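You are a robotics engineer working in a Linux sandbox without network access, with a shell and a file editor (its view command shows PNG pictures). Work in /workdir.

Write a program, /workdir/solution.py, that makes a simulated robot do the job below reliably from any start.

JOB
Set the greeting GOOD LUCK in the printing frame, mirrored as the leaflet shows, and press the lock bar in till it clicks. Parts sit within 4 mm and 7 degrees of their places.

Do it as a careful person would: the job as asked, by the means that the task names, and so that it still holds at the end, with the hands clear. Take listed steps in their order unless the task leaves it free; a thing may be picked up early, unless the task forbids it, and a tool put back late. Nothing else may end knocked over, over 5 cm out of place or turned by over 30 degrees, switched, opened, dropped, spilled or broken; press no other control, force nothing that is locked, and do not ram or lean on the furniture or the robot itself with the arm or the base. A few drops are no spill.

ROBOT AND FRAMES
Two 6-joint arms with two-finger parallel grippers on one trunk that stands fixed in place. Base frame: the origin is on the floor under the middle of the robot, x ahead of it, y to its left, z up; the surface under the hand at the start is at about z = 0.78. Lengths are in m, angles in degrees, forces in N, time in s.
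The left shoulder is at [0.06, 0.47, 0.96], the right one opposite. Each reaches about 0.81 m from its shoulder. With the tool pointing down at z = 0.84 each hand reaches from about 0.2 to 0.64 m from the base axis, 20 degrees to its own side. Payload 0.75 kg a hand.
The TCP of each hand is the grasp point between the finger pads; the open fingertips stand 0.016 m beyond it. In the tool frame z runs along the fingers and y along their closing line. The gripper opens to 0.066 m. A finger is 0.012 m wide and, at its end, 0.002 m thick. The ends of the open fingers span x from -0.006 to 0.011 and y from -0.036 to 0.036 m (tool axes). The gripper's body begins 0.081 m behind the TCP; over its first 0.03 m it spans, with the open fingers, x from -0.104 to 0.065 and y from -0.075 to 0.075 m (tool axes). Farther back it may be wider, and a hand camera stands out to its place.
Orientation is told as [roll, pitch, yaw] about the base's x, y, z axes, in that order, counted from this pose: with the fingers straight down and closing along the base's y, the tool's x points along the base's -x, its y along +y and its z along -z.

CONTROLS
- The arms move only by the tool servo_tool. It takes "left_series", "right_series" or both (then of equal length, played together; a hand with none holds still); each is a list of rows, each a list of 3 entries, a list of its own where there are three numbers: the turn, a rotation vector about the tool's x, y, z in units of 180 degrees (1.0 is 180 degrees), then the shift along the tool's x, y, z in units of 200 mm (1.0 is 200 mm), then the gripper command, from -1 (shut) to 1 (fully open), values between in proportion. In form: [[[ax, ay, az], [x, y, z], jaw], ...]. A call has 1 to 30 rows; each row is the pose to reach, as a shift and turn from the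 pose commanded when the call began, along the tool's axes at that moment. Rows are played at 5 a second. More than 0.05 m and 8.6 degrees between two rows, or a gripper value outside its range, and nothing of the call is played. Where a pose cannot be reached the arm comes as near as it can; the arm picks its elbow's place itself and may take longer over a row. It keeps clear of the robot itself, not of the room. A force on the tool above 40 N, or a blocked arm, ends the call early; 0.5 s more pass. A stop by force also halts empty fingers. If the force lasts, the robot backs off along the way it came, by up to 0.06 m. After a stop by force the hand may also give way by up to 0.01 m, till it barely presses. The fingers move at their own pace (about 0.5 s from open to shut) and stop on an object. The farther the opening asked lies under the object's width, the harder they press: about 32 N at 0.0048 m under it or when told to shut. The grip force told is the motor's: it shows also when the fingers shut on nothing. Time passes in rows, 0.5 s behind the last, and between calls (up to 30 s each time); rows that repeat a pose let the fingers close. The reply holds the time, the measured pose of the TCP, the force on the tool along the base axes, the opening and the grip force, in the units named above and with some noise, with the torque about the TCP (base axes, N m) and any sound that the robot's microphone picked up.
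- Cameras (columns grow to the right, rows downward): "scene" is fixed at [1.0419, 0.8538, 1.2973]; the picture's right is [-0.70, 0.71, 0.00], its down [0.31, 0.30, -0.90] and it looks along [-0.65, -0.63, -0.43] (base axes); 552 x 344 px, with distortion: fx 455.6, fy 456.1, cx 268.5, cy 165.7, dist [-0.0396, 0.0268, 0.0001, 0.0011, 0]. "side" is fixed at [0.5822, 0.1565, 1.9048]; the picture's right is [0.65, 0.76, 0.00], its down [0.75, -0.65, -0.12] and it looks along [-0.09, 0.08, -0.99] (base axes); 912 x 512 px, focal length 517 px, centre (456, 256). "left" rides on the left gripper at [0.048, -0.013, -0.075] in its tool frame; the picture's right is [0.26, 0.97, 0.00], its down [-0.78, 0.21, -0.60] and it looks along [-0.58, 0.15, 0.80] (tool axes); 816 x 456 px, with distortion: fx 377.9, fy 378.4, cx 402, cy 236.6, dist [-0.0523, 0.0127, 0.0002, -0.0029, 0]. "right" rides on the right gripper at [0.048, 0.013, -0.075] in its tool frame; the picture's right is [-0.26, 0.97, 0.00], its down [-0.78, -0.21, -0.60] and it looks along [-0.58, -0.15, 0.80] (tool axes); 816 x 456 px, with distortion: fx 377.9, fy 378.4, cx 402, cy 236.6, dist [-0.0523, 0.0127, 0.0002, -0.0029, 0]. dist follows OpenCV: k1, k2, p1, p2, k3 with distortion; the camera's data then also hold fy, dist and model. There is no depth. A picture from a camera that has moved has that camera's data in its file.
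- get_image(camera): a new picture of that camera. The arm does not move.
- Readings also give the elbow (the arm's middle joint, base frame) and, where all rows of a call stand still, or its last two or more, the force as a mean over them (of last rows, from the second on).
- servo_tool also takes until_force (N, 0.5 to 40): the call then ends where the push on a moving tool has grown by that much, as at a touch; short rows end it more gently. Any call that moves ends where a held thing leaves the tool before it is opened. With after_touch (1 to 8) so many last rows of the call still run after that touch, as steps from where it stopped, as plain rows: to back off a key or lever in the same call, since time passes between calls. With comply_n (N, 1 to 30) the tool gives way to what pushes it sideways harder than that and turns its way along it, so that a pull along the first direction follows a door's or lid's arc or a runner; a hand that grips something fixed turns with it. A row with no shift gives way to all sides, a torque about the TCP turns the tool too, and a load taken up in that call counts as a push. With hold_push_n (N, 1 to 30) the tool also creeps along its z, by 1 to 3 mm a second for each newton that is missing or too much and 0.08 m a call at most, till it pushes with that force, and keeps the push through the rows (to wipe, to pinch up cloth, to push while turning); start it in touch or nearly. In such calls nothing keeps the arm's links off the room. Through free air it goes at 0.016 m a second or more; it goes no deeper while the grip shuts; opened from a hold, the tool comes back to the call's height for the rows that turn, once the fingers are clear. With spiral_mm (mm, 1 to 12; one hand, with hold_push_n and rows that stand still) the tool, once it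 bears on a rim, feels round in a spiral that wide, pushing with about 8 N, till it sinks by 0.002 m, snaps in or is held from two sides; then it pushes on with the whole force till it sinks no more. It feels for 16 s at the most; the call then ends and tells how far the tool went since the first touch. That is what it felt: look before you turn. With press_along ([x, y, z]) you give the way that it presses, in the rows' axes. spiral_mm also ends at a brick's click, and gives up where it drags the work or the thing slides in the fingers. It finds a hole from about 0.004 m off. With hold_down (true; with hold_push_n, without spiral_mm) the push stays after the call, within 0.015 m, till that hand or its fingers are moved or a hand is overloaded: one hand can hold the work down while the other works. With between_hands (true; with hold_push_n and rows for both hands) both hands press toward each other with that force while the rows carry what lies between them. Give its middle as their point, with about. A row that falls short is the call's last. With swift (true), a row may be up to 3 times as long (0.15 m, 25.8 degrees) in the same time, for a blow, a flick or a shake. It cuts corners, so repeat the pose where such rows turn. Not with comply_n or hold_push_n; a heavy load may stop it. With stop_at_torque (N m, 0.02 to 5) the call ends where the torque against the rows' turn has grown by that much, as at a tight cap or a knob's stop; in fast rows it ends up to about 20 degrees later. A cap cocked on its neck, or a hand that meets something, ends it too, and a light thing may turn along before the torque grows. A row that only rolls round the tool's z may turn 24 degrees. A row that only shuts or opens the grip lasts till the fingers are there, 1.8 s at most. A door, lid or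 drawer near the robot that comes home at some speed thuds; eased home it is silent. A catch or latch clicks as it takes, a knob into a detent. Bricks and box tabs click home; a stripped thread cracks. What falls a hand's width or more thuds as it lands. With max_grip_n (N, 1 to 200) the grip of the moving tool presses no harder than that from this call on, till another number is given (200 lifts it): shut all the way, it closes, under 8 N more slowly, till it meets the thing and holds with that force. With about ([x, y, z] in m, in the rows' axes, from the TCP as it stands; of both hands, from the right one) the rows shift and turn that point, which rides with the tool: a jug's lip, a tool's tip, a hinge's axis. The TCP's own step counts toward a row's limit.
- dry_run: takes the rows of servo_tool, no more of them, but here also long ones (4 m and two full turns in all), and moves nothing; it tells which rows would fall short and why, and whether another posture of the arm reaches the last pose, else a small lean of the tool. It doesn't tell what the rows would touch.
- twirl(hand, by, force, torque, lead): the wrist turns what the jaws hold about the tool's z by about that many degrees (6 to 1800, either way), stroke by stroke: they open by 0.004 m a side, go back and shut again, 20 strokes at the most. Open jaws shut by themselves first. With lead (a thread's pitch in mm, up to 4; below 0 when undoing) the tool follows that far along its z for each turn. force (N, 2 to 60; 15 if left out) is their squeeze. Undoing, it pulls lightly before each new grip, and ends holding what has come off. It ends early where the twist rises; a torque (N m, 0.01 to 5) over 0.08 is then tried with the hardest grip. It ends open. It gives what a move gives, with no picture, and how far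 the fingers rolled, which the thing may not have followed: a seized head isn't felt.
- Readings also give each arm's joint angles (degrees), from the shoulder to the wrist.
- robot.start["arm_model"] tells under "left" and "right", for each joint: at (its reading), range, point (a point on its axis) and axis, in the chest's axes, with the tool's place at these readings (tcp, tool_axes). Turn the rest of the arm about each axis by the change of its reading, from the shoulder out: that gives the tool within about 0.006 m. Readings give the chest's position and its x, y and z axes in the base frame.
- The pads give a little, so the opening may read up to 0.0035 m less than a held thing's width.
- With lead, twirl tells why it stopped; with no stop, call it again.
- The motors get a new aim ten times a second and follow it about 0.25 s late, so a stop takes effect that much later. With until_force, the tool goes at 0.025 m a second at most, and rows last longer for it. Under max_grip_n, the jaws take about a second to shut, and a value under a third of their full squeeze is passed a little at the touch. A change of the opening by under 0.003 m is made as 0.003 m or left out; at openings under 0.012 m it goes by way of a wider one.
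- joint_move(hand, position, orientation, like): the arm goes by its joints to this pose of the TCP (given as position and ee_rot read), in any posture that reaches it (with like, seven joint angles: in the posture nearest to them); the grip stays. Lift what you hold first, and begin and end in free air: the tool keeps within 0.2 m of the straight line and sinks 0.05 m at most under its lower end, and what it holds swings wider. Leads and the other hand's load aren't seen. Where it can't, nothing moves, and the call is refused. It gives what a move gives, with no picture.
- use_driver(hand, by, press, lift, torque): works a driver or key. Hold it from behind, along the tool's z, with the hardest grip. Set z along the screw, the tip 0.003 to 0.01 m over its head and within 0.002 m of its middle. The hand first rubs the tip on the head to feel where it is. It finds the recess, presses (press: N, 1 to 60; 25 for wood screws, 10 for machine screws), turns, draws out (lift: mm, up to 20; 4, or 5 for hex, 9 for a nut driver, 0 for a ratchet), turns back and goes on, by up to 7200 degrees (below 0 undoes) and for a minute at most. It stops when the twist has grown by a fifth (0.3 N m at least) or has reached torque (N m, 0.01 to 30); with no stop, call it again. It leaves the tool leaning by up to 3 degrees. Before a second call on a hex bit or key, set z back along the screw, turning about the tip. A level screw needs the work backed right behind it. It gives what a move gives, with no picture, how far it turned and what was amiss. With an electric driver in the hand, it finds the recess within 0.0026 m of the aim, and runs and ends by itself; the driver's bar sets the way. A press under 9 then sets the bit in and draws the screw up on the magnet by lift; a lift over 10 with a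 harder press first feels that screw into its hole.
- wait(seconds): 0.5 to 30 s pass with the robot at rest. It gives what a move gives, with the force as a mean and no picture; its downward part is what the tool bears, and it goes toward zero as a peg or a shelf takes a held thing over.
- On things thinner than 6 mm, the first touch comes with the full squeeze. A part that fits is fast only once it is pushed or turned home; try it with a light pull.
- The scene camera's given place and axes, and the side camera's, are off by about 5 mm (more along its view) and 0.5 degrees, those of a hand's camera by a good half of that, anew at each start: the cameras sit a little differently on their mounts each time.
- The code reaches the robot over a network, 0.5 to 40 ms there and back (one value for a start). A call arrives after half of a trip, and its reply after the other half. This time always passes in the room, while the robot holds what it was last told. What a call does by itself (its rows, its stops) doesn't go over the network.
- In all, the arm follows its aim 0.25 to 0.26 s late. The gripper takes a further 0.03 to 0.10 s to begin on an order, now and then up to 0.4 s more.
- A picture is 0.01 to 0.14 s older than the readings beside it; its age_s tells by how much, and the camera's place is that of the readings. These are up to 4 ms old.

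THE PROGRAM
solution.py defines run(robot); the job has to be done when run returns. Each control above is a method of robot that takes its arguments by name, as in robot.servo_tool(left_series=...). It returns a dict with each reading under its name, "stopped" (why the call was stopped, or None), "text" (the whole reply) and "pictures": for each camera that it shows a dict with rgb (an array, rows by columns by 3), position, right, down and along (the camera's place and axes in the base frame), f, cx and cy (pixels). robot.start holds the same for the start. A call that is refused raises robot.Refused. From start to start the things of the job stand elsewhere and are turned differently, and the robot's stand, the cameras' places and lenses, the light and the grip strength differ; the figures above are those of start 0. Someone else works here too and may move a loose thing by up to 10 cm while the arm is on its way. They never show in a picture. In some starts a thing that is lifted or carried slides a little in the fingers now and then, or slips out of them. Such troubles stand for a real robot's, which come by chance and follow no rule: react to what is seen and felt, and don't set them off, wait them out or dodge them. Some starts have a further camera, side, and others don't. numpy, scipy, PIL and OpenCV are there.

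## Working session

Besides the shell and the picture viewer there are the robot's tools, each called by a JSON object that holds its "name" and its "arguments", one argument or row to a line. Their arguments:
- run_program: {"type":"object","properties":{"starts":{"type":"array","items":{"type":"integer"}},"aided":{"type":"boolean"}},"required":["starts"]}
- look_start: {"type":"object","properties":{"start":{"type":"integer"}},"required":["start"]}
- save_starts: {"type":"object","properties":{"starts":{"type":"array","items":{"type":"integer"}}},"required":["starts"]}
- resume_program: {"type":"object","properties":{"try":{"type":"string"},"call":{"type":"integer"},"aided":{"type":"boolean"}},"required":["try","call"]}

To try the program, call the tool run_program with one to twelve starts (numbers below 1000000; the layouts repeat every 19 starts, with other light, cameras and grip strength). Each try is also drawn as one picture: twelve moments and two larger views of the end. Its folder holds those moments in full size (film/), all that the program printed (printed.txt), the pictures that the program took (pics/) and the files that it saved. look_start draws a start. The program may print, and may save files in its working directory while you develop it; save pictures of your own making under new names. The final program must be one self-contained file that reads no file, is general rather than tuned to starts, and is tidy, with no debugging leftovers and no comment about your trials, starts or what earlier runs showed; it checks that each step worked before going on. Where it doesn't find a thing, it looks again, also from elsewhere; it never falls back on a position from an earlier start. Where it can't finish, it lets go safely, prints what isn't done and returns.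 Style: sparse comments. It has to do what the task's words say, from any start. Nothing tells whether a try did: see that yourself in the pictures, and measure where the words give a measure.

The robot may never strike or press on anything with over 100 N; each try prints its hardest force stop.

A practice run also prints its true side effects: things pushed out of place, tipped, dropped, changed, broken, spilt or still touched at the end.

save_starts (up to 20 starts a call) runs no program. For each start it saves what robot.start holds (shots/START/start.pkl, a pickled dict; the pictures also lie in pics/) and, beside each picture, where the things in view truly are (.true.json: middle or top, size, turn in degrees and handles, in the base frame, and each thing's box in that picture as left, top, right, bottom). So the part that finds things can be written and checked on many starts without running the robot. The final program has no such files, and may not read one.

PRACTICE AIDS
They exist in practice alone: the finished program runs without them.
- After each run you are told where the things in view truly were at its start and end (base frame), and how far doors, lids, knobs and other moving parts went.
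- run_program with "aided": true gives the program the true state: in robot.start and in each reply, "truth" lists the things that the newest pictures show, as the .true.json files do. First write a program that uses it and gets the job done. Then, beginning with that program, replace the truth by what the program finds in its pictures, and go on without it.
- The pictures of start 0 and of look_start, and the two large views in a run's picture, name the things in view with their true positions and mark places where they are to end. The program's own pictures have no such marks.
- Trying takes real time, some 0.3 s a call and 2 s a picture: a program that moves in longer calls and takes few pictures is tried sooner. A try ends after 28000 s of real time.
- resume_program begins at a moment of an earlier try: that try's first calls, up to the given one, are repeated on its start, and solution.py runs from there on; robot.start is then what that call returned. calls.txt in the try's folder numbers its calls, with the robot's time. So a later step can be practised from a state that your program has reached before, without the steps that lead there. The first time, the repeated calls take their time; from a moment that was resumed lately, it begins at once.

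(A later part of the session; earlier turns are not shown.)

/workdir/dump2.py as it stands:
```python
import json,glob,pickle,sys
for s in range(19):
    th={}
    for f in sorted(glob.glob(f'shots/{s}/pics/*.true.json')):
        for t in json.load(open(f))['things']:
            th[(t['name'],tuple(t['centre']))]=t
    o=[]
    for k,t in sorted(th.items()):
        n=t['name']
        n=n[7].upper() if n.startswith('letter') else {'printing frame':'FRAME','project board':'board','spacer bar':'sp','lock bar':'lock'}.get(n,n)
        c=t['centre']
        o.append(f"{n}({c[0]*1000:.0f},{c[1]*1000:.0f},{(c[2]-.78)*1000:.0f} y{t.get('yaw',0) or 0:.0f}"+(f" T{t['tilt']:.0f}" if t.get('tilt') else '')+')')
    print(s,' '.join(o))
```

```bash
cd /workdir; cat src/8_job.py; cat dev/hook.py
```

```text
# ---------------------------------------------------------------- the job

class Job(Workshop):
    """Moves the parts into the frame."""

    def __init__(self, robot):
        super().__init__(robot)
        self.failed_grasps = []
        self.searched = []
        self.sweeps = 0
        self.frame_home = self.frame_goal = None
        self.frame_limit = 4

    def stages(self, body, level):
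        """Free poses on the board: none, upright ones, those on the side that it lies on, on any side."""
        if level == 0:
            return np.zeros((0, 4, 4))
        board, frame = self.find('board'), self.find('frame')
        sides = sorted(transposed(FACES[1:3 if body.name in ('lock', 'spacer') else 5]),
                       key=lambda side: -side[2] @ body.at[2, :3])
        things = self.boxes(body, board)[1:] + (frame.boxes(self.frame_goal) if frame else [])
        return free_poses(body, board, things, np.array([AXES, *sides][:(1, 2, 5)[level - 1]]))

    def costs(self, body, poses, holds, widths, ignored=()):
        hands = poses[:, None] @ holds
        costs = np.array([effort(arm, hands, widths + JAW_PLAY, self.boxes(body, *ignored)) for arm in self.arms])
        costs += 100 * np.abs(origin(holds)[:, 1]) * (body.name == 'lock')
        for failed in self.failed_grasps:
            costs += 2 * ((length(origin(hands) - origin(failed)) < 15 * MM)
                          & (np.abs(hands[..., :3, 1] @ failed[:3, 1]) > 0.9) & (hands[..., :3, 2] @ failed[:3, 2] > 0.95))
        return costs

    def slot_costs(self, slot, frame_at, hands, widths):
        """Only near-upright grasps, with the camera high and the fingers off the neighbours, fit a slot."""
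        lock, pitch = SLOTS[slot][0] == 'lock', np.arccos(np.clip(-hands[:, 2, 2], -1, 1))
        poses = slot_poses(slot)[:, None] @ hands
        fits = np.tile((np.abs(hands[:, 0 if lock else 1, 1]) > 0.99) & (pitch < 31 * DEG) & (hands[:, 2, 0] > -0.2),
                       (len(poses), 1))
        if lock:
            row = (pose(place=SLOTS[slot - 1][1] * [0, 1, 1]), np.r_[POCKET[0], BLOCK_DEPTH, BLOCK_HEIGHT + RELIEF] / 2)
            points, radii = hand_balls(KNOB[0])
            fits[fits] = clearance(apply(poses[fits], points), radii, [row]) > 0.2 * MM
        way, grasp = np.nonzero(fits)
        poses = shifted(frame_at[..., None, :, :] @ poses[fits], 5 * MM * Z)
        costs = np.full((2, *frame_at.shape[:-2], *fits.shape), np.inf)
        costs[..., way, grasp] = [effort(arm, poses, widths[grasp] + JAW_PLAY, [TABLE, self.leaflet])
                                    + (pitch[grasp] / (30 * DEG)) ** 2 for arm in self.arms]
        return costs

    def plan(self, body, slot=None):
        """The next move on the way to the slot or, with no slot, to stand upright on the board."""
        hands, widths = grasps(body)
        frame, best = self.find('frame'), (np.inf,)
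        goals = self.stages(body, 1) if slot is None else frame.at @ slot_poses(slot)
        costs = self.costs(body, body.at[None], hands, widths)
        if np.isinf(costs).all() or not len(goals):
            return None
        costs = np.concatenate([costs, self.costs(body, goals, hands, widths) if slot is None
                                else self.slot_costs(slot, frame.at, hands, widths)], 1)
        for level in (0, 2, 3) if slot is None else range(4):
            stages = self.stages(body, level)
            found = first_move(np.concatenate([costs, self.costs(body, stages, hands, widths)], 1), len(goals))
            if found[0] < best[0]:
                best = (*found, np.concatenate([body.at[None], goals, stages]))
            if best[0] < (level + 2) * MOVE_COST + 1:
                break
        if len(best) == 1:
            return None
        _, arm, grasp, end, poses = best
        return self.arms[arm], hands[grasp], widths[grasp], poses[end], slot is not None and end <= len(goals)

    def grasp(self, arm, body, hold, width):
        """Closes the fingers on a body, and gives its pose in the hand."""
        arm.jaw = FULL_OPENING
        self.travel(arm, shifted(body.at @ hold, HOVER * Z))
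        self.look(arm, body)
        goal = body.at @ hold
        self.failed_grasps.append(goal)
        if arm.room(goal[None], width + JAW_PLAY - 2 * MM, self.boxes(body))[0] < 0:
            raise Trouble(f'the {body.name} is not free for that grasp', body.centre)
        arm.jaw = width + JAW_PLAY
        arm.settle(shifted(goal, 18 * MM * Z), 1.6 * MM)
        arm.settle(goal, tries=2)
        arm.grip(0)
        offset = origin(inverse(arm.hand()) @ goal)
        if not width - 6 * MM < arm.opening < width + 3.5 * MM or length(offset) > 5 * MM:
            raise Trouble(f'the grasp of the {body.name} failed', body.centre)
        self.failed_grasps.pop()
        return shifted(inverse(hold), offset * [1, 0, 1])

    def let_go(self, arm, goal, play=JAW_PLAY):
        body, arm.load = arm.load, None
        body.expect(goal, LOOSE)
        self.bodies.append(body)
        arm.release(play)

    def put(self, arm, goal):
        body, hand = arm.load, goal @ inverse(arm.held)
        self.travel(arm, shifted(hand, HOVER * Z))
        sure = self.look(arm)
        low = apply(goal, body.hull)[:, 2].min() - apply(hand, arm.cargo())[:, 2].min()
        hand = shifted(hand, (max(low, -MM) + (0.7 if sure else 4) * MM) * Z)
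        arm.line(shifted(hand, 8 * MM * Z))
        arm.settle(hand, 2 * MM, 2)
        self.let_go(arm, shifted(goal, (origin(arm.hand() @ arm.held) - origin(goal)) * [1, 1, 0]))
        if body.name == 'block':
            self.scan(body.centre, 40 * MM)
        else:
            self.look(arm, body)

    def slot_error(self, body, slot):
        errors = step_between(slot_poses(slot), inverse(self.find('frame').at) @ body.at)
        return np.abs(errors[length(errors[:, 3:]).argmin()])

    def seated(self):
        """The parts that stand in the frame in the right order, near enough to be pushed home."""
        result = []
        for slot, (name, _) in enumerate(SLOTS):
            limit = np.r_[7 * MM, 18 * MM if name == 'spacer' else 9 * MM, 2.5 * MM, 6 * DEG, 6 * DEG, 15 * DEG]
            fitting = [body for body in self.contents() if body.name == name and (self.slot_error(body, slot) < limit).all()]
            if not fitting or (name == 'lock' and not any(arm.heard_click for arm in self.arms)):
                break
            result.append(fitting[0])
        return result

    def entry(self, slot):
        """Where in the frame a part can come down clear of its neighbours."""
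        frame, (name, home) = self.find('frame'), SLOTS[slot]
        half, place = SHAPES[name].half, home[:2].copy()
        for body, (_, other) in zip(self.seated(), SLOTS):
            points = apply(inverse(frame.at) @ body.at, body.hull)
            k = int(abs(other[1] - home[1]) > 5 * MM)
            points = points[np.abs(points[:, 1 - k] - home[1 - k]) < half[1 - k] + 10 * MM]
            place[k] = np.min(points[:, k] - half[k], initial=place[k])
        return place - np.array([2.5, 10.5 if name == 'spacer' else 2.5]) * MM

    def insert(self, arm, slot, goal):
        """Lowers the load beside its neighbours and pushes it against them; a bar enters one end first."""
        body, frame, (name, home) = arm.load, self.find('frame'), SLOTS[slot]
        turned, bar = axes(inverse(frame.at) @ goal), name in ('spacer', 'lock')

        def hand(u, v, height, dip=0.0):
            return frame.at @ pose(about(Y, dip) @ turned, (u, v, home[2] + height)) @ inverse(arm.held)

        high, rim = BLOCK_HEIGHT + RELIEF + 4 * MM, POCKET[2] + 3 * MM
        self.travel(arm, hand(*self.entry(slot), high + 9 * MM))
        for _ in range(3):
            if not self.look(arm, frame) or arm.leeway(arm.joints(hand(*home[:2], 0))) < 0:
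                raise Trouble(f'the {name} has slipped in the fingers')
            (u, v), (end_u, end_v) = self.entry(slot), home[:2] + PUSH
            arm.settle(hand(u, v, high), MM)
            if name == 'spacer':
                end_v, depth = v, 1.5 * MM
            elif name == 'lock':
                arm.line(hand(u, v, rim))
                v, depth = end_v, 2 * MM
                arm.line(hand(u, v, rim), pace=3 * MM)
            else:
                solid = [box for other in (frame, *self.contents()) for box in other.boxes()]
                depths = np.arange(1, 7, 0.5) * MM
                gaps = arm.room(np.array([hand(*home[:2], depth) for depth in depths]), arm.opening + 5 * MM, solid)
                depth = depths[np.argmax(gaps > min(2.5 * MM, gaps.max() - 0.2 * MM))]
            if bar:
                arm.line(hand(u, v, rim + 3 * MM, DIP), hand(u, v, POCKET[2], DIP), pace=4 * MM)
                arm.line(hand(end_u + 0.8 * MM, v, POCKET[2], DIP), hand(end_u + 0.8 * MM, v, 5.5 * MM),
                         hand(end_u, v, depth), pace=3 * MM)
            elif u - body.half[0] < 2 * MM - POCKET[0] / 2:
                arm.line(hand(u, v, rim))
                arm.line(hand(end_u, v, rim), hand(end_u, v, depth), pace=3 * MM)
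            else:
                arm.line(hand(u, v, depth), pace=5 * MM)
            if not self.look(arm):
                raise Trouble(f'the {name} has slipped in the fingers')
            sole = apply(inverse(frame.at) @ body.at, body.hull * [1, 1, 0] - home[2] * Z)
            if sole[:, 2].max() < POCKET[2] - 1.5 * MM:
                break
            arm.rise(high)
        else:
            raise Trouble(f'the {name} does not enter the frame')
        if name == 'lock':
            self.press(arm)
        elif not bar:
            arm.line(hand(*home[:2] + PUSH, depth), pace=3 * MM)
        place = np.minimum(origin(inverse(frame.at) @ arm.hand() @ arm.held), home)
        self.let_go(arm, frame.at @ pose(turned, np.r_[place[:2], home[2]]), 3 * MM)
        self.look(arm, body)
        if name == 'lock' and not arm.heard_click:
            raise Trouble('the lock has not clicked', frame.centre)

    def press(self, arm):
        """Bears down on the lock, harder and harder, till it clicks."""
        up, q = self.find('frame').at[:3, 2], arm.q
        for force in range(10, 50, 4):
            arm.push(q, -force * up)
            if arm.heard_click or arm.reply[arm.name + '_force'] @ up > 34.5:
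                break
        arm.push(arm.q, 0 * up)

    def close_up(self, spacer):
        """Straddles the first row and the spacer, and draws them together."""
        frame, span = self.find('frame'), BLOCK_DEPTH + SPACER[1]
        angles = grid((6, 3, 0), np.arange(-30, 31, 7.5), (0, 180)) * DEG
        turns = about(X, angles[:, 0]) @ about(Y, angles[:, 1]) @ about(Z, angles[:, 2]) @ DOWN
        height = POCKET[2] + 2.2 * MM + 5 * MM * np.abs(np.sin(angles[:, 1])) - span / 2 * np.sin(angles[:, 0])
        hands = frame.at @ pose(turns, (POCKET[1] - span) / 2 * Y + height[:, None] * Z)
        boxes = self.boxes(frame, *self.contents())
        costs = np.array([effort(arm, hands, FULL_OPENING, boxes) + (arm is not self.active) - 10 * angles[:, 0]
                          + 0.2 * np.abs(arm.joints(hands)[:, 5] - arm.q[5]) for arm in self.arms])
        which, best = np.unravel_index(costs.argmin(), costs.shape)
        if np.isinf(costs.min()):
            raise Trouble('the spacer is out of reach')
        arm, local = self.arms[which], inverse(frame.at) @ hands[best]
        arm.jaw = FULL_OPENING
        self.travel(arm, shifted(hands[best], HOVER * Z))
        self.look(arm, spacer)
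        edge = apply(inverse(frame.at) @ spacer.at, spacer.hull)[:, 1].min()
        aside = min(edge - 3 * MM + FULL_OPENING / 2 - local[1, 3], 0) * Y
        arm.settle(frame.at @ shifted(local, 18 * MM * Z + aside))
        arm.settle(frame.at @ shifted(local, aside), MM, 2)
        arm.grip(span + 12 * MM)
        arm.settle(frame.at @ shifted(local, 0.5 * MM * Y), MM, 2)
        arm.grip(span - 0.5 * MM)
        arm.release(6 * MM)
        spacer.at = min(frame.at @ slot_poses(SPACER_SLOT), key=lambda at: -at[:3, 0] @ spacer.at[:3, 0])
        self.look(arm, spacer)

    def move(self, candidates, slot=None):
        """Moves one of the candidates on or, if none can be grasped, a part that is in the way."""
        seated = self.seated()
        neighbours = sorted((body for body in self.bodies if body.name in PARTS and body not in [*candidates, *seated]),
                            key=lambda body: length(body.centre - candidates[0].centre))
        neighbours = [body for body in neighbours if length(body.centre - candidates[0].centre) < 0.09]
        for body in [*candidates, *neighbours]:
            if body.name == 'block':
                faces = FACES[np.abs(FACES[:, :, 2] @ body.at[2, :3]) < 0.75]
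                body.relabel(np.round(max(faces, key=lambda face: face[:, 2] @ body.at[0, :3])))
            planned = self.plan(body, slot if body in candidates else None)
            if planned:
                arm, hold, width, goal, arrives = planned
                arm.held, arm.load = self.grasp(arm, body, hold, width), body
                self.bodies.remove(body)
                arm.rise(HOVER)
                return self.insert(arm, slot, goal) if arrives else self.put(arm, goal)
        raise Trouble(f'there is no way to move the {candidates[0].name}', candidates[0].centre)

    def frame_costs(self, poses, first_slot):
        """How hard the frame is to fill at these poses; infinite where it would tip or is out of reach."""
        spots = apply(inverse(self.find('board').at) @ poses, np.array([0 * Z, SLOTS[-1][1]]))
        inside = ((BOARD[:2] / 2 - np.abs(spots[..., :2])).min(-1) - [13 * MM, 7 * MM]).min(-1)
        costs = np.where(inside > 0, 6 * np.exp(-np.abs(inside) / (6 * MM)), np.inf)
        for slot in (0, 3, 4, 5, 8, 9):
            some = np.isfinite(costs)
            if slot >= first_slot and some.any():
                holds = grasps(Body(SLOTS[slot][0], np.eye(4)))
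                costs[some] += self.slot_costs(slot, poses[some], *holds).min((0, 2, 3))
        return costs

    def shift_frame(self, first_slot):
        """Draws the frame a little way to where it stands firm and within reach."""
        frame, board, contents = self.find('frame'), self.find('board'), self.contents()
        steps = grid(*[np.arange(-44, 45, 5.5) * MM] * 2, np.arange(-24, 25, 12) * DEG)
        steps = steps[length(steps[:, :2]) < 45 * MM]
        yaw = np.arctan2(self.frame_home[1, 0], self.frame_home[0, 0])
        floor = board.centre[2] + BOARD[2] / 2 + FRAME[2] - POCKET[2]
        poses = pose(about(Z, yaw + steps[:, 2]), np.c_[origin(self.frame_home)[:2] + steps[:, :2], np.full(len(steps), floor)])
        swept = np.hstack([apply(nudged(frame.at, share * step_between(frame.at, poses)), frame.hull) for share in (0.5, 1)])
        others = [body for body in self.bodies if body not in (frame, board, *contents)]
        touched = np.array([clearance(swept, 0, body.boxes()) < 3 * MM for body in others]).reshape(-1, len(poses))
        tolls = np.array([MOVE_COST if body.name in (*PARTS, 'block') else 1000 for body in others]) @ touched
        costs = self.frame_costs(poses, first_slot) + tolls + 20 * length(steps * [1, 1, 0.06])
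        if costs.min() > min(1000, self.frame_costs(frame.at[None], first_slot)[0] - 1):
            if np.isfinite(self.frame_limit):
                self.frame_limit = np.inf
                return None
            raise Trouble('there is no good place for the frame', frame.centre)
        goal = self.frame_goal = poses[costs.argmin()]
        if tolls[costs.argmin()]:
            return self.move([body for body, hit in zip(others, touched[:, costs.argmin()]) if hit])
        holds, widths = grasps(frame)
        costs = (self.costs(frame, frame.at[None], holds, widths) + self.costs(frame, goal[None], holds, widths, contents))[:, 0]
        which, best = np.unravel_index(costs.argmin(), costs.shape)
        if np.isinf(costs.min()):
            raise Trouble('the frame cannot be grasped', frame.centre)
        arm, self.frame_goal, self.frame_limit = self.arms[which], None, np.inf
        held = self.grasp(arm, frame, holds[best], widths[best])
        arm.line(shifted(goal, 1.5 * MM * Z) @ inverse(held), pace=4 * MM)
        arm.settle(goal @ inverse(held), tries=2)
        for body in (*contents, frame):
            body.at = goal @ inverse(frame.at) @ body.at
        arm.release(JAW_PLAY)
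        self.look(arm, frame)

    def search(self, name):
        """Looks for a part among the unread blocks, which it brings into view, or all over the table."""
        def unread(place, reach):
            return min((body for body in self.bodies if body.name == 'block' and length(body.centre - place) < reach
                        and sum(length(body.centre - spot) < 15 * MM for spot in self.searched) <= self.sweeps),
                       key=lambda body: length((body.centre - place) * [1, 0.4, 1]), default=None)

        board = self.find('board')
        block = unread(board.centre, 1) if name in LETTERS else None
        if block:
            self.scan(block.centre, 40 * MM)
            again = unread(block.centre, 15 * MM)
            self.searched.append(block.centre)
            if again:
                self.move([again])
        elif self.sweeps < 4:
            self.sweeps += 1
            self.take_stock(self.sweep(), board.centre + 0.02 * X, (0.5, 0.8))
        else:
            raise Trouble(f'the {name} is not to be seen')

    def step(self):
        """Does the next thing that is to be done."""
        frame, seated = self.find('frame'), self.seated()
        if frame is None:
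            return self.search('frame')
        if self.frame_home is None or length(frame.centre - origin(self.frame_home)) > 0.06:
            self.frame_home = frame.at
        slot = len(seated)
        name = SLOTS[slot][0]
        strays = [body for body in self.contents() if body not in seated]
        parts = [body for body in strays or self.bodies if body.name == name and body not in seated]
        if strays and parts != strays:
            self.move(sorted(strays, key=lambda body: -body.centre[2]))
            self.scan(frame.centre, 0.07)
        elif self.frame_costs(frame.at[None], slot)[0] >= self.frame_limit:
            self.shift_frame(slot)
        elif slot == SPACER_SLOT + 1 and self.slot_error(seated[-1], SPACER_SLOT)[[1, 5]] @ [1, 0.045] > 3.5 * MM:
            self.close_up(seated[-1])
        elif parts:
            self.move(sorted(parts, key=lambda body: -body.at[2, 2]), slot)
        else:
            self.search(name)

    def free_hand(self):
        """Brings the working hand up into free air, and finds out whether it still holds its load."""
        arm = self.active
        if arm.load and arm.opening < 6 * MM:
            arm.load = None
        if not arm.load and arm.jaw < FULL_OPENING:
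            arm.grip(min(max(arm.jaw, arm.opening + 5 * MM), FULL_OPENING))
        arm.rise(np.clip(TABLE_HEIGHT + 0.09 - arm.hand()[2, 3], 0, 0.07))
        arm.jump(arm.q)

    def set_aside(self, arm):
        body, hold = arm.load, inverse(arm.held)[None]
        body.at = arm.hand() @ arm.held
        poses = self.stages(body, 3)
        costs = self.costs(body, poses, hold, np.array([arm.opening]))[self.arms.index(arm), :, 0]
        if not np.isfinite(costs).any():
            raise Trouble(f'there is no place for the {body.name}')
        self.put(arm, poses[(costs + 3 * length(origin(poses) - body.centre)).argmin()])

    def recover(self, trouble):
        place = getattr(trouble, 'place', None)
        if self.active:
            place = origin(self.active.hand()) if place is None else place
            self.free_hand()
            if self.bodies:
                self.scan(place, 0.12)
            if self.active.load:
                self.set_aside(self.active)

    def work(self):
        trouble, troubles = None, 0
        for _ in range(80):
            try:
                if trouble:
                    self.recover(trouble)
                    trouble = None
                if len(self.bodies) < 2:
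                    self.survey()
                if len(self.seated()) == len(SLOTS) or troubles > 14:
                    break
                self.step()
            except (Trouble, self.robot.Refused) as error:
                print(f'Trouble: {error}')
                trouble, troubles = error, troubles + 1
                if troubles > 17:
                    break

    def finish(self):
        """Puts down what is still held, clears the hands away and tells what is not done."""
        for _ in range(3):
            try:
                if self.active:
                    self.free_hand()
                    if self.active.load:
                        self.set_aside(self.active)
                    self.park(self.active)
                break
            except (Trouble, self.robot.Refused) as error:
                print(f'Trouble: {error}')
        left = [name for name, _ in SLOTS[len(self.seated()):]]
        print(f"Not set in the frame: {', '.join(left)}." if left else 'GOOD LUCK is set and the lock has clicked.')


def run(robot):
    job = Job(robot)
    job.work()
    job.finish()

# ---- dev hook
import pickle as _pk, traceback as _tb, time as _time, os as _os, sys as _sys
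np.set_printoptions(precision=1, suppress=True, linewidth=200)
class _Proxy:
    def __init__(s, robot):
        s._r = robot; s.Refused = robot.Refused; s.start = robot.start; s.log = [('start', {}, s._pack(robot.start))]; s.t = robot.start.get('time_s', 0); s.base = 0
    def _pack(s, r):
        r = dict(r)
        if r.get('pictures'):
            r['pictures'] = {k: dict(p, rgb=cv2.imencode('.png', p['rgb'])[1]) for k, p in r['pictures'].items() if k in ('left', 'right')}
        return r
    def __getattr__(s, name):
        f = getattr(s._r, name)
        def call(**kw):
            try: r = f(**kw)
            except s._r.Refused as e:
                s.log.append((name, kw, {'refused': str(e)})); _say('REFUSED', name, e); raise
            s.t = r.get('time_s', s.t)
            for line in r.get('text', '').split('\n'):
                if any(w in line.lower() for w in ('sound', 'heard', 'click', 'thud', 'stopped', 'short')): _say('TEXT', line[:300])
            s.log.append((name, kw, s._pack(r))); return r
        return call
_P = None; _notes = []; _looks = []; _out = open('trace.txt', 'w')
def _n(): return _P.base + len(_P.log) - 1
def _say(*a): print('%4d %5.0f' % (_n(), _P.t), *a, file=_out, flush=True)
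def _mm(step): return np.r_[step[:3] * 1000, np.degrees(step[3:])]
def _wrap(cls, name):
    def deco(f):
        old = getattr(cls, name)
        setattr(cls, name, lambda self, *a, **k: f(old, self, *a, **k))
    return deco
def _world(job): return [(b.name, b.at.copy(), b.stretch.copy()) for b in job.bodies]
def _state(job):
    return dict(n=_n(), arms=[{k: v for k, v in a.__dict__.items() if k not in ('robot', 'reply', 'load')} for a in job.arms], bodies=_world(job),
                active=job.active and job.active.name, other={k: v for k, v in job.__dict__.items() if k not in ('robot', 'arms', 'bodies', 'active') and not k.startswith('_')})
def _restore(job, st):
    for a, d in zip(job.arms, st['arms']): a.__dict__.update(d)
    job.bodies = []
    for name, at, stretch in st['bodies']:
        b = Body(name, at, FIXED if name == 'board' else SEEN); b.stretch = stretch; job.bodies.append(b)
    job.active = next((a for a in job.arms if a.name == st['active']), None); job.__dict__.update(st['other'])
@_wrap(Arm, 'follow')
def _(old, self, path, *a, **k):
    q0, c0, w0 = self.q, self.command, self.way
    old(self, path, *a, **k)
    _notes.append(dict(n=_n(), hand=self.name, q0=q0, path=np.array(path), q=self.q, cmd=self.command, cmd0=c0, way0=w0, way=self.way, a=a, k=k))
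@_wrap(Arm, 'line')
def _(old, self, *goals, **k):
    d = length(origin(goals[-1]) - origin(self.hand())); old(self, *goals, **k); e = _mm(step_between(goals[-1], self.hand())); f = np.array(self.reply[self.name + '_force'])
    fr = _JOB and _JOB.find('frame'); tag = ''
    if fr and length(fr.centre - origin(self.hand())) < .08: e = (e.reshape(2, 3) @ axes(fr.at)).ravel(); f = f @ axes(fr.at); tag = 'uv'
    _say('   line %.0f' % (d * 1000), tag, e, 'F', f.round())
_JOB = None
@_wrap(Workshop, '__init__')
def _(old, self, robot):
    global _JOB
    _JOB = self; old(self, robot)
@_wrap(Arm, 'grip')
def _(old, self, o, **k):
    old(self, o, **k); _say('   grip %.1f -> %.1f F %.0f' % (o * 1000, self.opening * 1000, self.reply[self.name + '_finger_force']))
@_wrap(Workshop, 'photo')
def _(old, self, arm):
    self._view = old(self, arm); return self._view
@_wrap(Workshop, 'look')
def _(old, self, arm, sought=None):
    f0 = self.find('frame') and self.find('frame').at; before = sought and sought.at; held = arm.held; w0 = _world(self); t = _time.process_time(); d0 = arm.drift
    try: return old(self, arm, sought)
    finally:
        v = self._view; fr = self.find('frame')
        _looks.append(dict(n=_n(), hand=arm.name, q=v.q, opening=v.opening, at=v.at, cih=arm.camera_in_hand, before=w0, after=_world(self), model=arm.camera(v.q), drift0=d0, held0=held,
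                           load=arm.load and (arm.load.name, arm.load.at.copy(), arm.load.stretch), sought=sought and sought in self.bodies and self.bodies.index(sought)))
        s = ['  look %.1fs drift' % (_time.process_time() - t), _mm(step_between(arm.camera(v.q), v.at))]
        if fr and sought is not fr and length(_mm(step_between(f0, fr.at))) > 1: s += ['| fr', (_mm(step_between(f0, fr.at)).reshape(2, 3) @ axes(fr.at)).ravel()[[0, 1, 5]]]
        if sought: s += ['|', sought.name, _mm(step_between(before, sought.at)), 's%.2f/%d' % support([v], sought, self.bodies + [arm.load] * bool(arm.load))]
        if arm.load: s += ['| held', _mm(step_between(held, arm.held)), 's%.2f/%d' % support([v], arm.load, self.bodies)]
        b = arm.load or sought
        if b and fr and b is not fr and length(b.centre - fr.centre) < .08:
            k = min((k for k in range(len(SLOTS)) if SLOTS[k][0] == b.name), key=lambda k: length(origin(inverse(fr.at) @ b.at) - SLOTS[k][1]), default=None)
            if k is not None: s += ['| slot', min((_mm(step_between(p, inverse(fr.at) @ b.at)) for p in slot_poses(k)), key=lambda e: abs(e[5]))]
        _say(*s)
@_wrap(Workshop, 'take_stock')
def _(old, self, views, *a):
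    t = _time.process_time(); old(self, views, *a)
    _say('stock %.0fs' % (_time.process_time() - t), len(views), ' '.join('%s(%.0f,%.0f,%.0f T%.0f)' % (b.name, *(b.centre * 1000 - [0, 0, 780]), np.degrees(np.arccos(np.clip(b.at[2, 2], -1, 1)))) for b in self.bodies))
@_wrap(Job, 'plan')
def _(old, self, body, *a, **k):
    t = _time.process_time(); r = old(self, body, *a, **k)
    if r: _say('plan %.1fs' % (_time.process_time() - t), body.name, r[0].name, 'axis', np.abs(r[1][:3, 1]).argmax(), 'lean %.0f -> %.0f' % tuple(np.degrees(np.arccos(-(p @ r[1])[2, 2] * .9999)) for p in (body.at, r[3])), body.centre * 1000, '->', origin(r[3]) * 1000, 'SLOT' if r[4] else 'stage')
    return r
@_wrap(Job, 'step')
def _(old, self):
    _pk.dump(_state(self), open('state_%d.pkl' % _n(), 'wb')); _say('STEP'); return old(self)
@_wrap(Job, 'recover')
def _(old, self, t):
    _say('RECOVER', t); return old(self, t)
@_wrap(Job, 'shift_frame')
def _(old, self, k):
    _say('SHIFT', self.find('frame').centre * 1000); old(self, k); _say('SHIFTED', self.find('frame').centre * 1000, self.frame_goal is not None)
@_wrap(Arm, 'push')
def _(old, self, q, f):
    old(self, q, f); _say('   push %.0f' % length(f), _mm(step_between(self.forward(q), self.forward(self.q))), self.reply[self.name + '_force'])
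@_wrap(Workshop, 'survey')
def _(old, self):
    if not _RESUME: return old(self)
    _restore(self, _RESUME)
_RESUME = None
if globals().get('RESUME'): _RESUME = _pk.load(open('/workdir/runs/%s/state_%d.pkl' % RESUME, 'rb'))
_run = run
def run(robot):
    global _P
    _P = p = _Proxy(robot); t = _time.process_time()
    if _RESUME:
        p.base = _RESUME['n']; p.start = dict(_pk.load(open('/workdir/shots/0/start.pkl', 'rb')))
    try: _run(p)
    except Exception: print(_tb.format_exc()[-900:]); _say(_tb.format_exc())
    finally:
        print('cpu %.0f calls %d pics %d' % (_time.process_time() - t, len(p.log), sum(c[0] == 'get_image' for c in p.log)))
        _pk.dump((p.log, _notes, _looks, p.base), open('log.pkl', 'wb'))
```

View /workdir/start0/pics/000_scene.png

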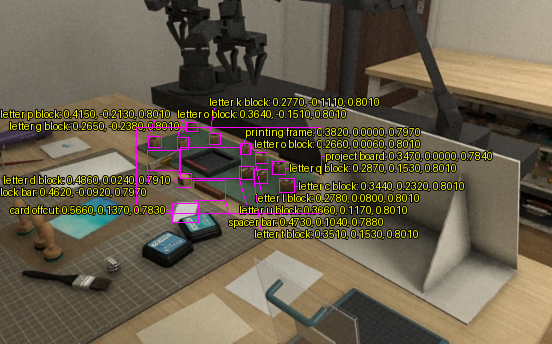

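```bash
cd /workdir; python3 dump2.py | cut -c1-260 | head -80; ls runs | tail -20; ls dev; cat dev/t11.py dev/st.py
```

```text
0 card offcut(566,137,3 y0) C(344,232,21 y72) D(486,24,11 y0 T90) G(265,-238,21 y112) K(277,-111,21 y-147) L(278,80,21 y-152) O(266,6,21 y129) O(364,-151,21 y165) P(415,-213,21 y-88) Q(287,153,21 y-98) T(351,153,21 y-83) U(366,117,21 y-89) lock(462,-92,17 y178
1 card offcut(616,137,3 y0) C(311,69,21 y-16) D(486,-282,11 y-75 T90) G(518,-166,17 y122 T24) K(314,-89,21 y-42) L(327,278,10 y64 T90) O(313,10,21 y-39) O(380,215,21 y51) P(465,-213,21 y-88) Q(337,153,21 y-98) T(401,153,21 y-83) U(449,149,21 y67) lock(422,-96,
2 card offcut(666,187,3 y0) C(563,253,17 y134 T24) D(463,-132,21 y86) G(583,-124,13 y103 T90) K(373,-14,21 y-71) L(496,122,21 y-101) O(412,147,21 y-107) O(538,112,21 y107) P(508,-177,21 y-88) Q(382,190,21 y-98) T(446,190,21 y-83) U(470,251,21 y120) lock(433,-1
3 card offcut(666,187,3 y0) C(492,247,21 y-146) D(376,-20,21 y-116) G(556,-56,21 y6) K(384,-143,21 y168) L(318,164,10 y143 T90) O(342,-139,21 y102) O(383,240,21 y-124) P(516,-182,21 y-89) Q(395,187,21 y-99) T(459,185,21 y-84) U(586,26,12 y-9 T90) lock(433,-187
4 card offcut(566,237,3 y0) C(258,142,21 y25) D(262,-148,21 y-32) G(330,-156,21 y40) K(366,-78,21 y-115) L(260,264,21 y92) O(350,-2,21 y65) O(390,290,21 y28) P(410,-125,21 y-92) Q(307,249,21 y-102) T(370,244,21 y-87) U(436,30,21 y-37) lock(304,91,18 y96 T90) F
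5 card offcut(666,87,3 y0) C(580,174,13 y-109 T90) D(572,60,16 y-119 T30) G(585,-277,13 y-80 T90) K(516,39,21 y85) L(440,196,21 y94) O(402,-270,21 y-119) O(477,60,21 y-175) P(515,-263,21 y-88) Q(387,103,21 y-98) T(451,103,21 y-83) U(540,115,21 y121) lock(346,-
6 card offcut(616,187,3 y0) C(359,292,21 y-22) D(468,124,21 y24) G(474,-222,11 y148 T90) K(472,-102,21 y148) L(298,260,21 y71) O(305,-37,21 y75) O(408,272,21 y115) P(463,-155,21 y-88) Q(337,212,21 y-98) T(401,212,21 y-83) U(421,151,21 y103) lock(319,-195,17 y1
7 C(335,302,21 y-62) D(451,-34,21 y91) G(367,-55,21 y110) K(293,-141,21 y53) L(254,280,21 y-5) O(439,156,21 y-159) O(452,-96,21 y-90) P(419,-156,21 y-88) Q(289,209,21 y-98) T(353,209,21 y-83) U(256,166,21 y75) lock(290,47,18 y89 T90) palette tile(600,-295,3 y-
8 card offcut(616,37,3 y0) C(477,-204,21 y-153) D(380,-1,21 y-155) G(414,-148,21 y132) K(353,-367,15 y-164 T24) L(420,-53,21 y-3) O(435,107,21 y88) O(522,-335,15 y91 T23) P(465,-313,21 y-88) Q(337,53,21 y-98) T(401,53,21 y-83) U(431,-204,21 y-50) lock(296,-217
9 card offcut(566,237,3 y0) C(257,303,21 y-75) D(379,-50,21 y-168) G(380,-157,21 y174) K(355,-108,21 y-38) L(422,196,21 y-47) O(360,159,21 y144) O(375,336,21 y153) P(431,-121,21 y-86) Q(292,241,21 y-96) T(356,243,21 y-81) U(486,194,12 y162 T86) lock(286,26,20 
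10 card offcut(566,187,3 y0) C(456,228,21 y22) D(485,172,11 y-43 T90) G(265,-142,21 y-11) K(483,-97,12 y152 T90) L(411,194,21 y-8) O(367,-48,21 y-73) O(480,-206,11 y150 T90) P(415,-163,21 y-88) Q(287,203,21 y-98) T(351,203,21 y-83) U(360,54,21 y83) lock(323,-7
11 C(384,317,21 y69) D(365,-85,21 y10) G(364,-4,21 y-130) K(455,-63,21 y-27) L(323,331,21 y170) O(311,291,21 y104) O(362,-149,21 y152) P(413,-126,21 y-89) Q(294,243,21 y-99) T(358,242,21 y-84) U(331,184,21 y172) lock(273,-162,18 y113 T85) paper towel(620,-104,
12 card offcut(616,187,3 y0) C(485,162,21 y-9) D(307,-6,21 y6) G(401,-43,21 y137) K(502,-99,21 y58) L(432,282,21 y3) O(341,-58,21 y-162) O(347,-175,21 y-32) P(467,-161,21 y-87) Q(333,203,21 y-97) T(397,204,21 y-82) U(292,225,21 y-97) lock(512,72,16 y-118 T77) 
13 card offcut(566,187,3 y0) C(244,267,21 y96) D(263,-174,21 y-72) G(308,-155,21 y24) K(421,150,21 y-91) L(305,292,21 y-96) O(477,-86,13 y59 T90) O(489,132,13 y-85 T86) P(411,-171,21 y-89) Q(290,198,21 y-99) T(354,196,21 y-84) U(485,263,13 y101 T90) lock(278,-
14 C(478,101,11 y-86 T90) D(391,-161,21 y-26) G(450,-172,21 y-175) K(253,-268,21 y112) L(386,171,21 y165) O(255,-224,21 y-89) O(327,37,21 y112) P(416,-280,21 y-87) Q(279,82,21 y-97) T(343,84,21 y-82) U(444,198,15 y-114 T29) lock(326,-295,18 y108 T90) paper tow
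15 card offcut(616,187,3 y0) C(388,88,21 y-22) D(534,-195,13 y101 T90) G(453,-82,21 y-52) K(511,-122,21 y116) L(431,244,21 y122) O(307,-200,21 y7) O(506,131,21 y-60) P(473,-174,21 y-87) Q(340,190,21 y-97) T(404,191,21 y-82) U(336,66,21 y-108) lock(478,201,18 y
16 card offcut(616,187,3 y0) C(303,137,21 y180) D(344,-25,21 y29) G(466,151,21 y-41) K(338,37,21 y114) L(297,289,21 y-37) O(486,-71,21 y35) O(518,143,17 y-47 T24) P(459,-167,21 y-89) Q(338,201,21 y-99) T(402,200,21 y-84) U(537,251,13 y60 T89) lock(533,-168,11 
17 C(490,98,21 y-104) D(427,53,21 y1) G(304,-208,21 y-78) K(512,48,18 y140 T25) L(473,142,21 y-173) O(481,-148,21 y-155) O(518,189,11 y89 T90) P(468,-272,21 y-87) Q(332,91,21 y-97) T(396,93,21 y-82) U(367,29,21 y51) lock(401,-186,18 y37 T90) paper towel(670,-2
18 ink pad lid(590,318,20 y73) C(326,344,21 y-5) D(374,192,21 y-5) G(269,-97,21 y-49) K(254,-44,21 y-59) L(485,279,13 y-79 T90) O(401,266,21 y58) O(452,-12,21 y16) P(415,-113,21 y-88) Q(287,253,21 y-98) T(351,253,21 y-83) U(415,313,21 y-86) lock(339,-164,16 y8
009_start11
009_start12
009_start2
009_start3
009_start4
009_start6
009_start8
009_start9
010_start11
011_start11
012_start11
013_start11
014_start11
015_start11
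016_start19
016_start21
016_start27
016_start29
016_start33
016_start35
006_start4_left_err.pkl
006_start4_lin.pkl
006_start4_poses.pkl
006_start4_right_err.pkl
006_start4_sqrt.pkl
006_start4_srgb.pkl
006_start9_left_err.pkl
006_start9_lin.pkl
006_start9_poses.pkl
006_start9_right_err.pkl
006_start9_sqrt.pkl
006_start9_srgb.pkl
7_job_old.txt
an1.py
an2.py
an3.py
an4.py
an5.py
an6.py
an7.py
an8.py
an9.py
arm0.py
cache_008_start1.pkl
cache_008_start5.pkl
cache_009_start0.pkl
cache_009_start10.pkl
cache_009_start11.pkl
cache_009_start12.pkl
cache_009_start2.pkl
cache_009_start3.pkl
cache_009_start4.pkl
cache_009_start6.pkl
cache_009_start8.pkl
cache_009_start9.pkl
data.py
ed.py
exp1.py
exp2.py
exp3.py
exp4.py
fake.py
fit1.py
fit2.py
fr1.py
fr2.py
fr3.py
fr4.py
fr5.py
fr6.py
fr7.py
fr8.py
gl1.py
glyphs.pkl
hand1.py
hand2.py
hand3.py
hook.py
kin.py
leaf.py
lf1.py
lf2.py
lk.py
o1.txt
o2.txt
o4.txt
o9.txt
rec.py
show.py
sol.py
st.py
surv.py
t1.py
t10.py
t11.py
t2.py
t3.py
t4.py
t5.py
t6.py
t7.py
t8.py
t9.py
vis0.py
world_0.pkl
world_1.pkl
world_10.pkl
world_11.pkl
world_12.pkl
world_2.pkl
world_3.pkl
world_4.pkl
world_5.pkl
world_6.pkl
world_8.pkl
world_9.pkl
from st import *
import lk,re
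np.set_printoptions(precision=0)
for run in sys.argv[1:]:
    log,notes,looks,base=lk.load(run);N={n['n']:n for n in notes};job=job_at(run);seen=0
    for k,(n,kw,r) in enumerate(log):
        m=re.search(r'(left|right) hand out of reach.*?row (\d+) \((.*)',r.get('text',''))
        if m and seen<4:
            seen+=1;a=job.arms[m[1]=='right'];a.read(r);nt=N.get(k+base)
            print(run,k+base,m[1],m[2],m[3][:90],len(kw[a.name+'_series']),'q',np.degrees(a.q),'hand',S.origin(a.hand())*1000,a.hand()[:3,2]*100)
            if nt: print('      from',np.degrees(nt['q0']),'to',np.degrees(nt['path'][-1]),len(nt['path']))
import sys,pickle,glob,time,numpy as np
import sol as S
np.set_printoptions(precision=2,suppress=True,linewidth=200)
class R: pass
rb=R();rb.start=pickle.load(open('/workdir/shots/0/start.pkl','rb'))
def job_at(run,n=None):
    n=n or max(int(f.split('_')[-1][:-4]) for f in glob.glob(f'/workdir/runs/{run}/state_*.pkl'))
    st=pickle.load(open(f'/workdir/runs/{run}/state_{n}.pkl','rb'));job=S.Job(rb)
    for a,d in zip(job.arms,st['arms']): a.__dict__.update(d)
    for name,at,stretch in st['bodies']:
        b=S.Body(name,at,S.FIXED if name=='board' else S.SEEN);b.stretch=stretch;job.bodies.append(b)
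    job.active=next((a for a in job.arms if a.name==st['active']),None);job.__dict__.update(st['other']);return job
```

```bash
cd /workdir/dev; export OMP_NUM_THREADS=1; python3 t11.py 016_start19 016_start27 016_start29 016_start33 016_start35 016_start21 2>&1 | cut -c1-250; cat lk.py; cat exp3.py exp4.py | head -80
```

```text
016_start19 216 left 18 row 18: the arm would meet the robot's body; short by 0.008 m and 4.0 degrees) 20 q [-77.  27. 111.  39.  76.  36.] hand [264. 217. 841.] [ 49.  58. -65.]
      from [-41.  35.  88. -31.  71. 126.] to [-79.  28. 114.  43.  74.  29.] 19
016_start19 230 left 13 row 13: the arm would meet the robot's body; short by 0.009 m and 4.0 degrees) 15 q [-79.  24. 116.  41.  73.  35.] hand [257. 226. 845.] [ 54.  54. -65.]
      from [-72. -17. 132.  25.  57. 110.] to [-79.  27. 114.  43.  74.  30.] 14
016_start19 244 left 12 row 12: the arm would meet the robot's body; short by 0.004 m and 2.0 degrees) 15 q [-79.  24. 117.  41.  73.  36.] hand [256. 226. 844.] [ 54.  53. -65.]
      from [-73. -20. 134.  25.  57. 109.] to [-79.  27. 114.  43.  74.  30.] 14
016_start19 258 left 13 row 13: the arm would meet the robot's body; short by 0.009 m and 4.0 degrees) 15 q [-79.  24. 116.  41.  73.  36.] hand [258. 227. 845.] [ 54.  53. -65.]
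      from [-73. -20. 134.  25.  57. 109.] to [-79.  27. 114.  43.  74.  30.] 14
016_start27 110 left 15 row 15: the arm would meet the robot's body; short by 0.004 m and 5.0 degrees) 17 q [-25. -38. 145.  -7.  92. -20.] hand [113. 412. 944.] [-36.   2. -93.]
      from [-28. -29. 141.   9.  90.  47.] to [-26. -39. 146.  -8.  92. -26.] 16
016_start27 129 left 7 row 7: the arm would meet the robot's body; short by 0.003 m and 1.0 degrees) 10 q [-40. -35. 145.  -8.  93. -20.] hand [ 95. 398. 945.] [-39.  13. -91.]
      from [-19. -27. 140.  -1.  94.  28.] to [-44. -36. 145.  -9.  92. -30.] 9
016_start27 132 left 1 row 1: the arm would meet the robot's body; short by 0.011 m and 1.0 degrees) 7 q [-39. -35. 145.  -8.  93. -15.] hand [ 97. 400. 944.] [-39.  13. -91.]
      from [-36. -35. 145.  -7.  93. -12.] to [-68. -36. 145. -17.  87. -51.] 6
016_start29 197 left 18 row 18: the arm would meet the robot's body; short by 0.002 m and 4.0 degrees) 21 q [-81.  29. 106.  47.  72.  50.] hand [266. 148. 839.] [ 64.  38. -67.]
      from [-39.  27. 104. -35.  70. 136.] to [-84.  29. 111.  55.  70.  42.] 20
016_start29 199 left 3 row 3: the arm would meet the robot's body; short by 0.009 m and 2.0 degrees) 8 q [-79.  31. 102.  41.  75.  57.] hand [265. 152. 832.] [ 55.  45. -70.]
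      from [-81.  29. 106.  47.  72.  50.] to [-84.  33. 111.  56.  68.  39.] 7
016_start33 224 left 1 row 1: the arm would meet the robot's body; short by 0.004 m and 3.0 degrees) 12 q [ 10. -28. 143.   6.  94.  44.] hand [131. 505. 939.] [-50.   0. -87.]
      from [ 10. -28. 143.   6.  94.  45.] to [  6. -28. 146.  -3.  97.  -8.] 11
016_start35 269 left 1 row 1: the arm would meet the robot's body; short by 0.006 m and 5.0 degrees) 5 q [-76.  36.  94.  56.  72.  39.] hand [333. 103. 842.] [ 71.  32. -62.]
      from [ -50.   23.  112.   46.   59. -122.] to [-77.  38.  93.  57.  72.  52.] 34
# show looks of a run:  lk.py run n1 n2 ...
import sys,pickle,numpy as np,cv2
from rec import unpack
from data import montage
import sol as S
np.set_printoptions(precision=1,suppress=True,linewidth=200)
class R: pass
def load(run):
    log,notes,looks,base=pickle.load(open(f'/workdir/runs/{run}/log.pkl','rb'))
    return log,notes,{l['n']:l for l in looks},base
_rb=R();_rb.start=pickle.load(open('/workdir/shots/0/start.pkl','rb'))
def bodies(w):
    out=[]
    for name,at,st in w: b=S.Body(name,at,S.FIXED if name=='board' else S.SEEN);b.stretch=st;out.append(b)
    return out
def view(log,base,l):
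    a=S.Arm(_rb,l['hand']);a.q,a.opening,a.camera_in_hand=l['q'],l['opening'],l['cih']
    v=S.View(a,unpack(log[l['n']-base][2])['pictures'][l['hand']]);v.at=v.expected=l['at'];return v
def draw(v,B,s=1):
    im=cv2.resize((v.image**.7*255).astype(np.uint8),None,fx=s,fy=s,interpolation=cv2.INTER_CUBIC)
    for b in B:
        for u in v.edges(b,B)[1]: cv2.circle(im,tuple(np.round(((u+.5)*s-.5)*16).astype(int)),20,(255,0,255) if b.name=='frame' else (0,255,255),-1,cv2.LINE_AA,4)
    return im
if __name__=='__main__':
    log,notes,looks,base=load(sys.argv[1]);ims=[]
    for n in map(int,sys.argv[2:]):
        l=looks[n];ims.append(draw(view(log,base,l),bodies(l['after']+([l['load']] if l['load'] else []))))
        if l['load'] and 'truth' in log[n-base][2]:
            c=S.origin(l['load'][1]);t=min(log[n-base][2]['truth'],key=lambda t:np.linalg.norm(t['centre']-c));print(n,t['name'],t.get('tilt'),t.get('yaw'),(t['centre']-c)*1000)
    montage(ims,2 if len(ims)<5 else 3,'m.png',1 if len(ims)<5 else .7,sys.argv[2:])

RESUME = ('010_start11', 388)
def run(robot):
    job = Job(robot); job.survey()
    r = robot.wait(seconds=0.5)
    for a in job.arms: a.read(r)
    job.active.rise(0.04)
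    for a in job.arms: a.jump(a.q)
    d = np.r_[(np.array([.4305, .140]) - job.find('frame').centre[:2]), 0]
    for b in job.contents() + [job.find('frame')]: b.expect(shifted(b.at, d), SEEN)
    job.scan(job.find('frame').centre, 0.07)
    job.scan(job.find('lock').centre, 0.07)
    while not job.step(): pass
    job.park(job.active)

_step0, _fc0 = Job.step, Job.frame_costs
def _step(self):
    f = self.find('frame')
    if f and self.frame_home is None and length(f.centre[:2] - [.378, -.068]) < .012:
        self._orig = f.centre.copy(); self.frame_home = nudged(f.at, np.array([-.02, -.03, 0, 0, 0, 0]))
    return _step0(self)
def _fc(self, poses, k):
    c = _fc0(self, poses, k)
    if hasattr(self, '_orig') and k == 0: c = np.where(length(origin(poses) - self._orig) < .062, np.inf, c)
    return c
Job.step, Job.frame_costs = _step, _fc
```

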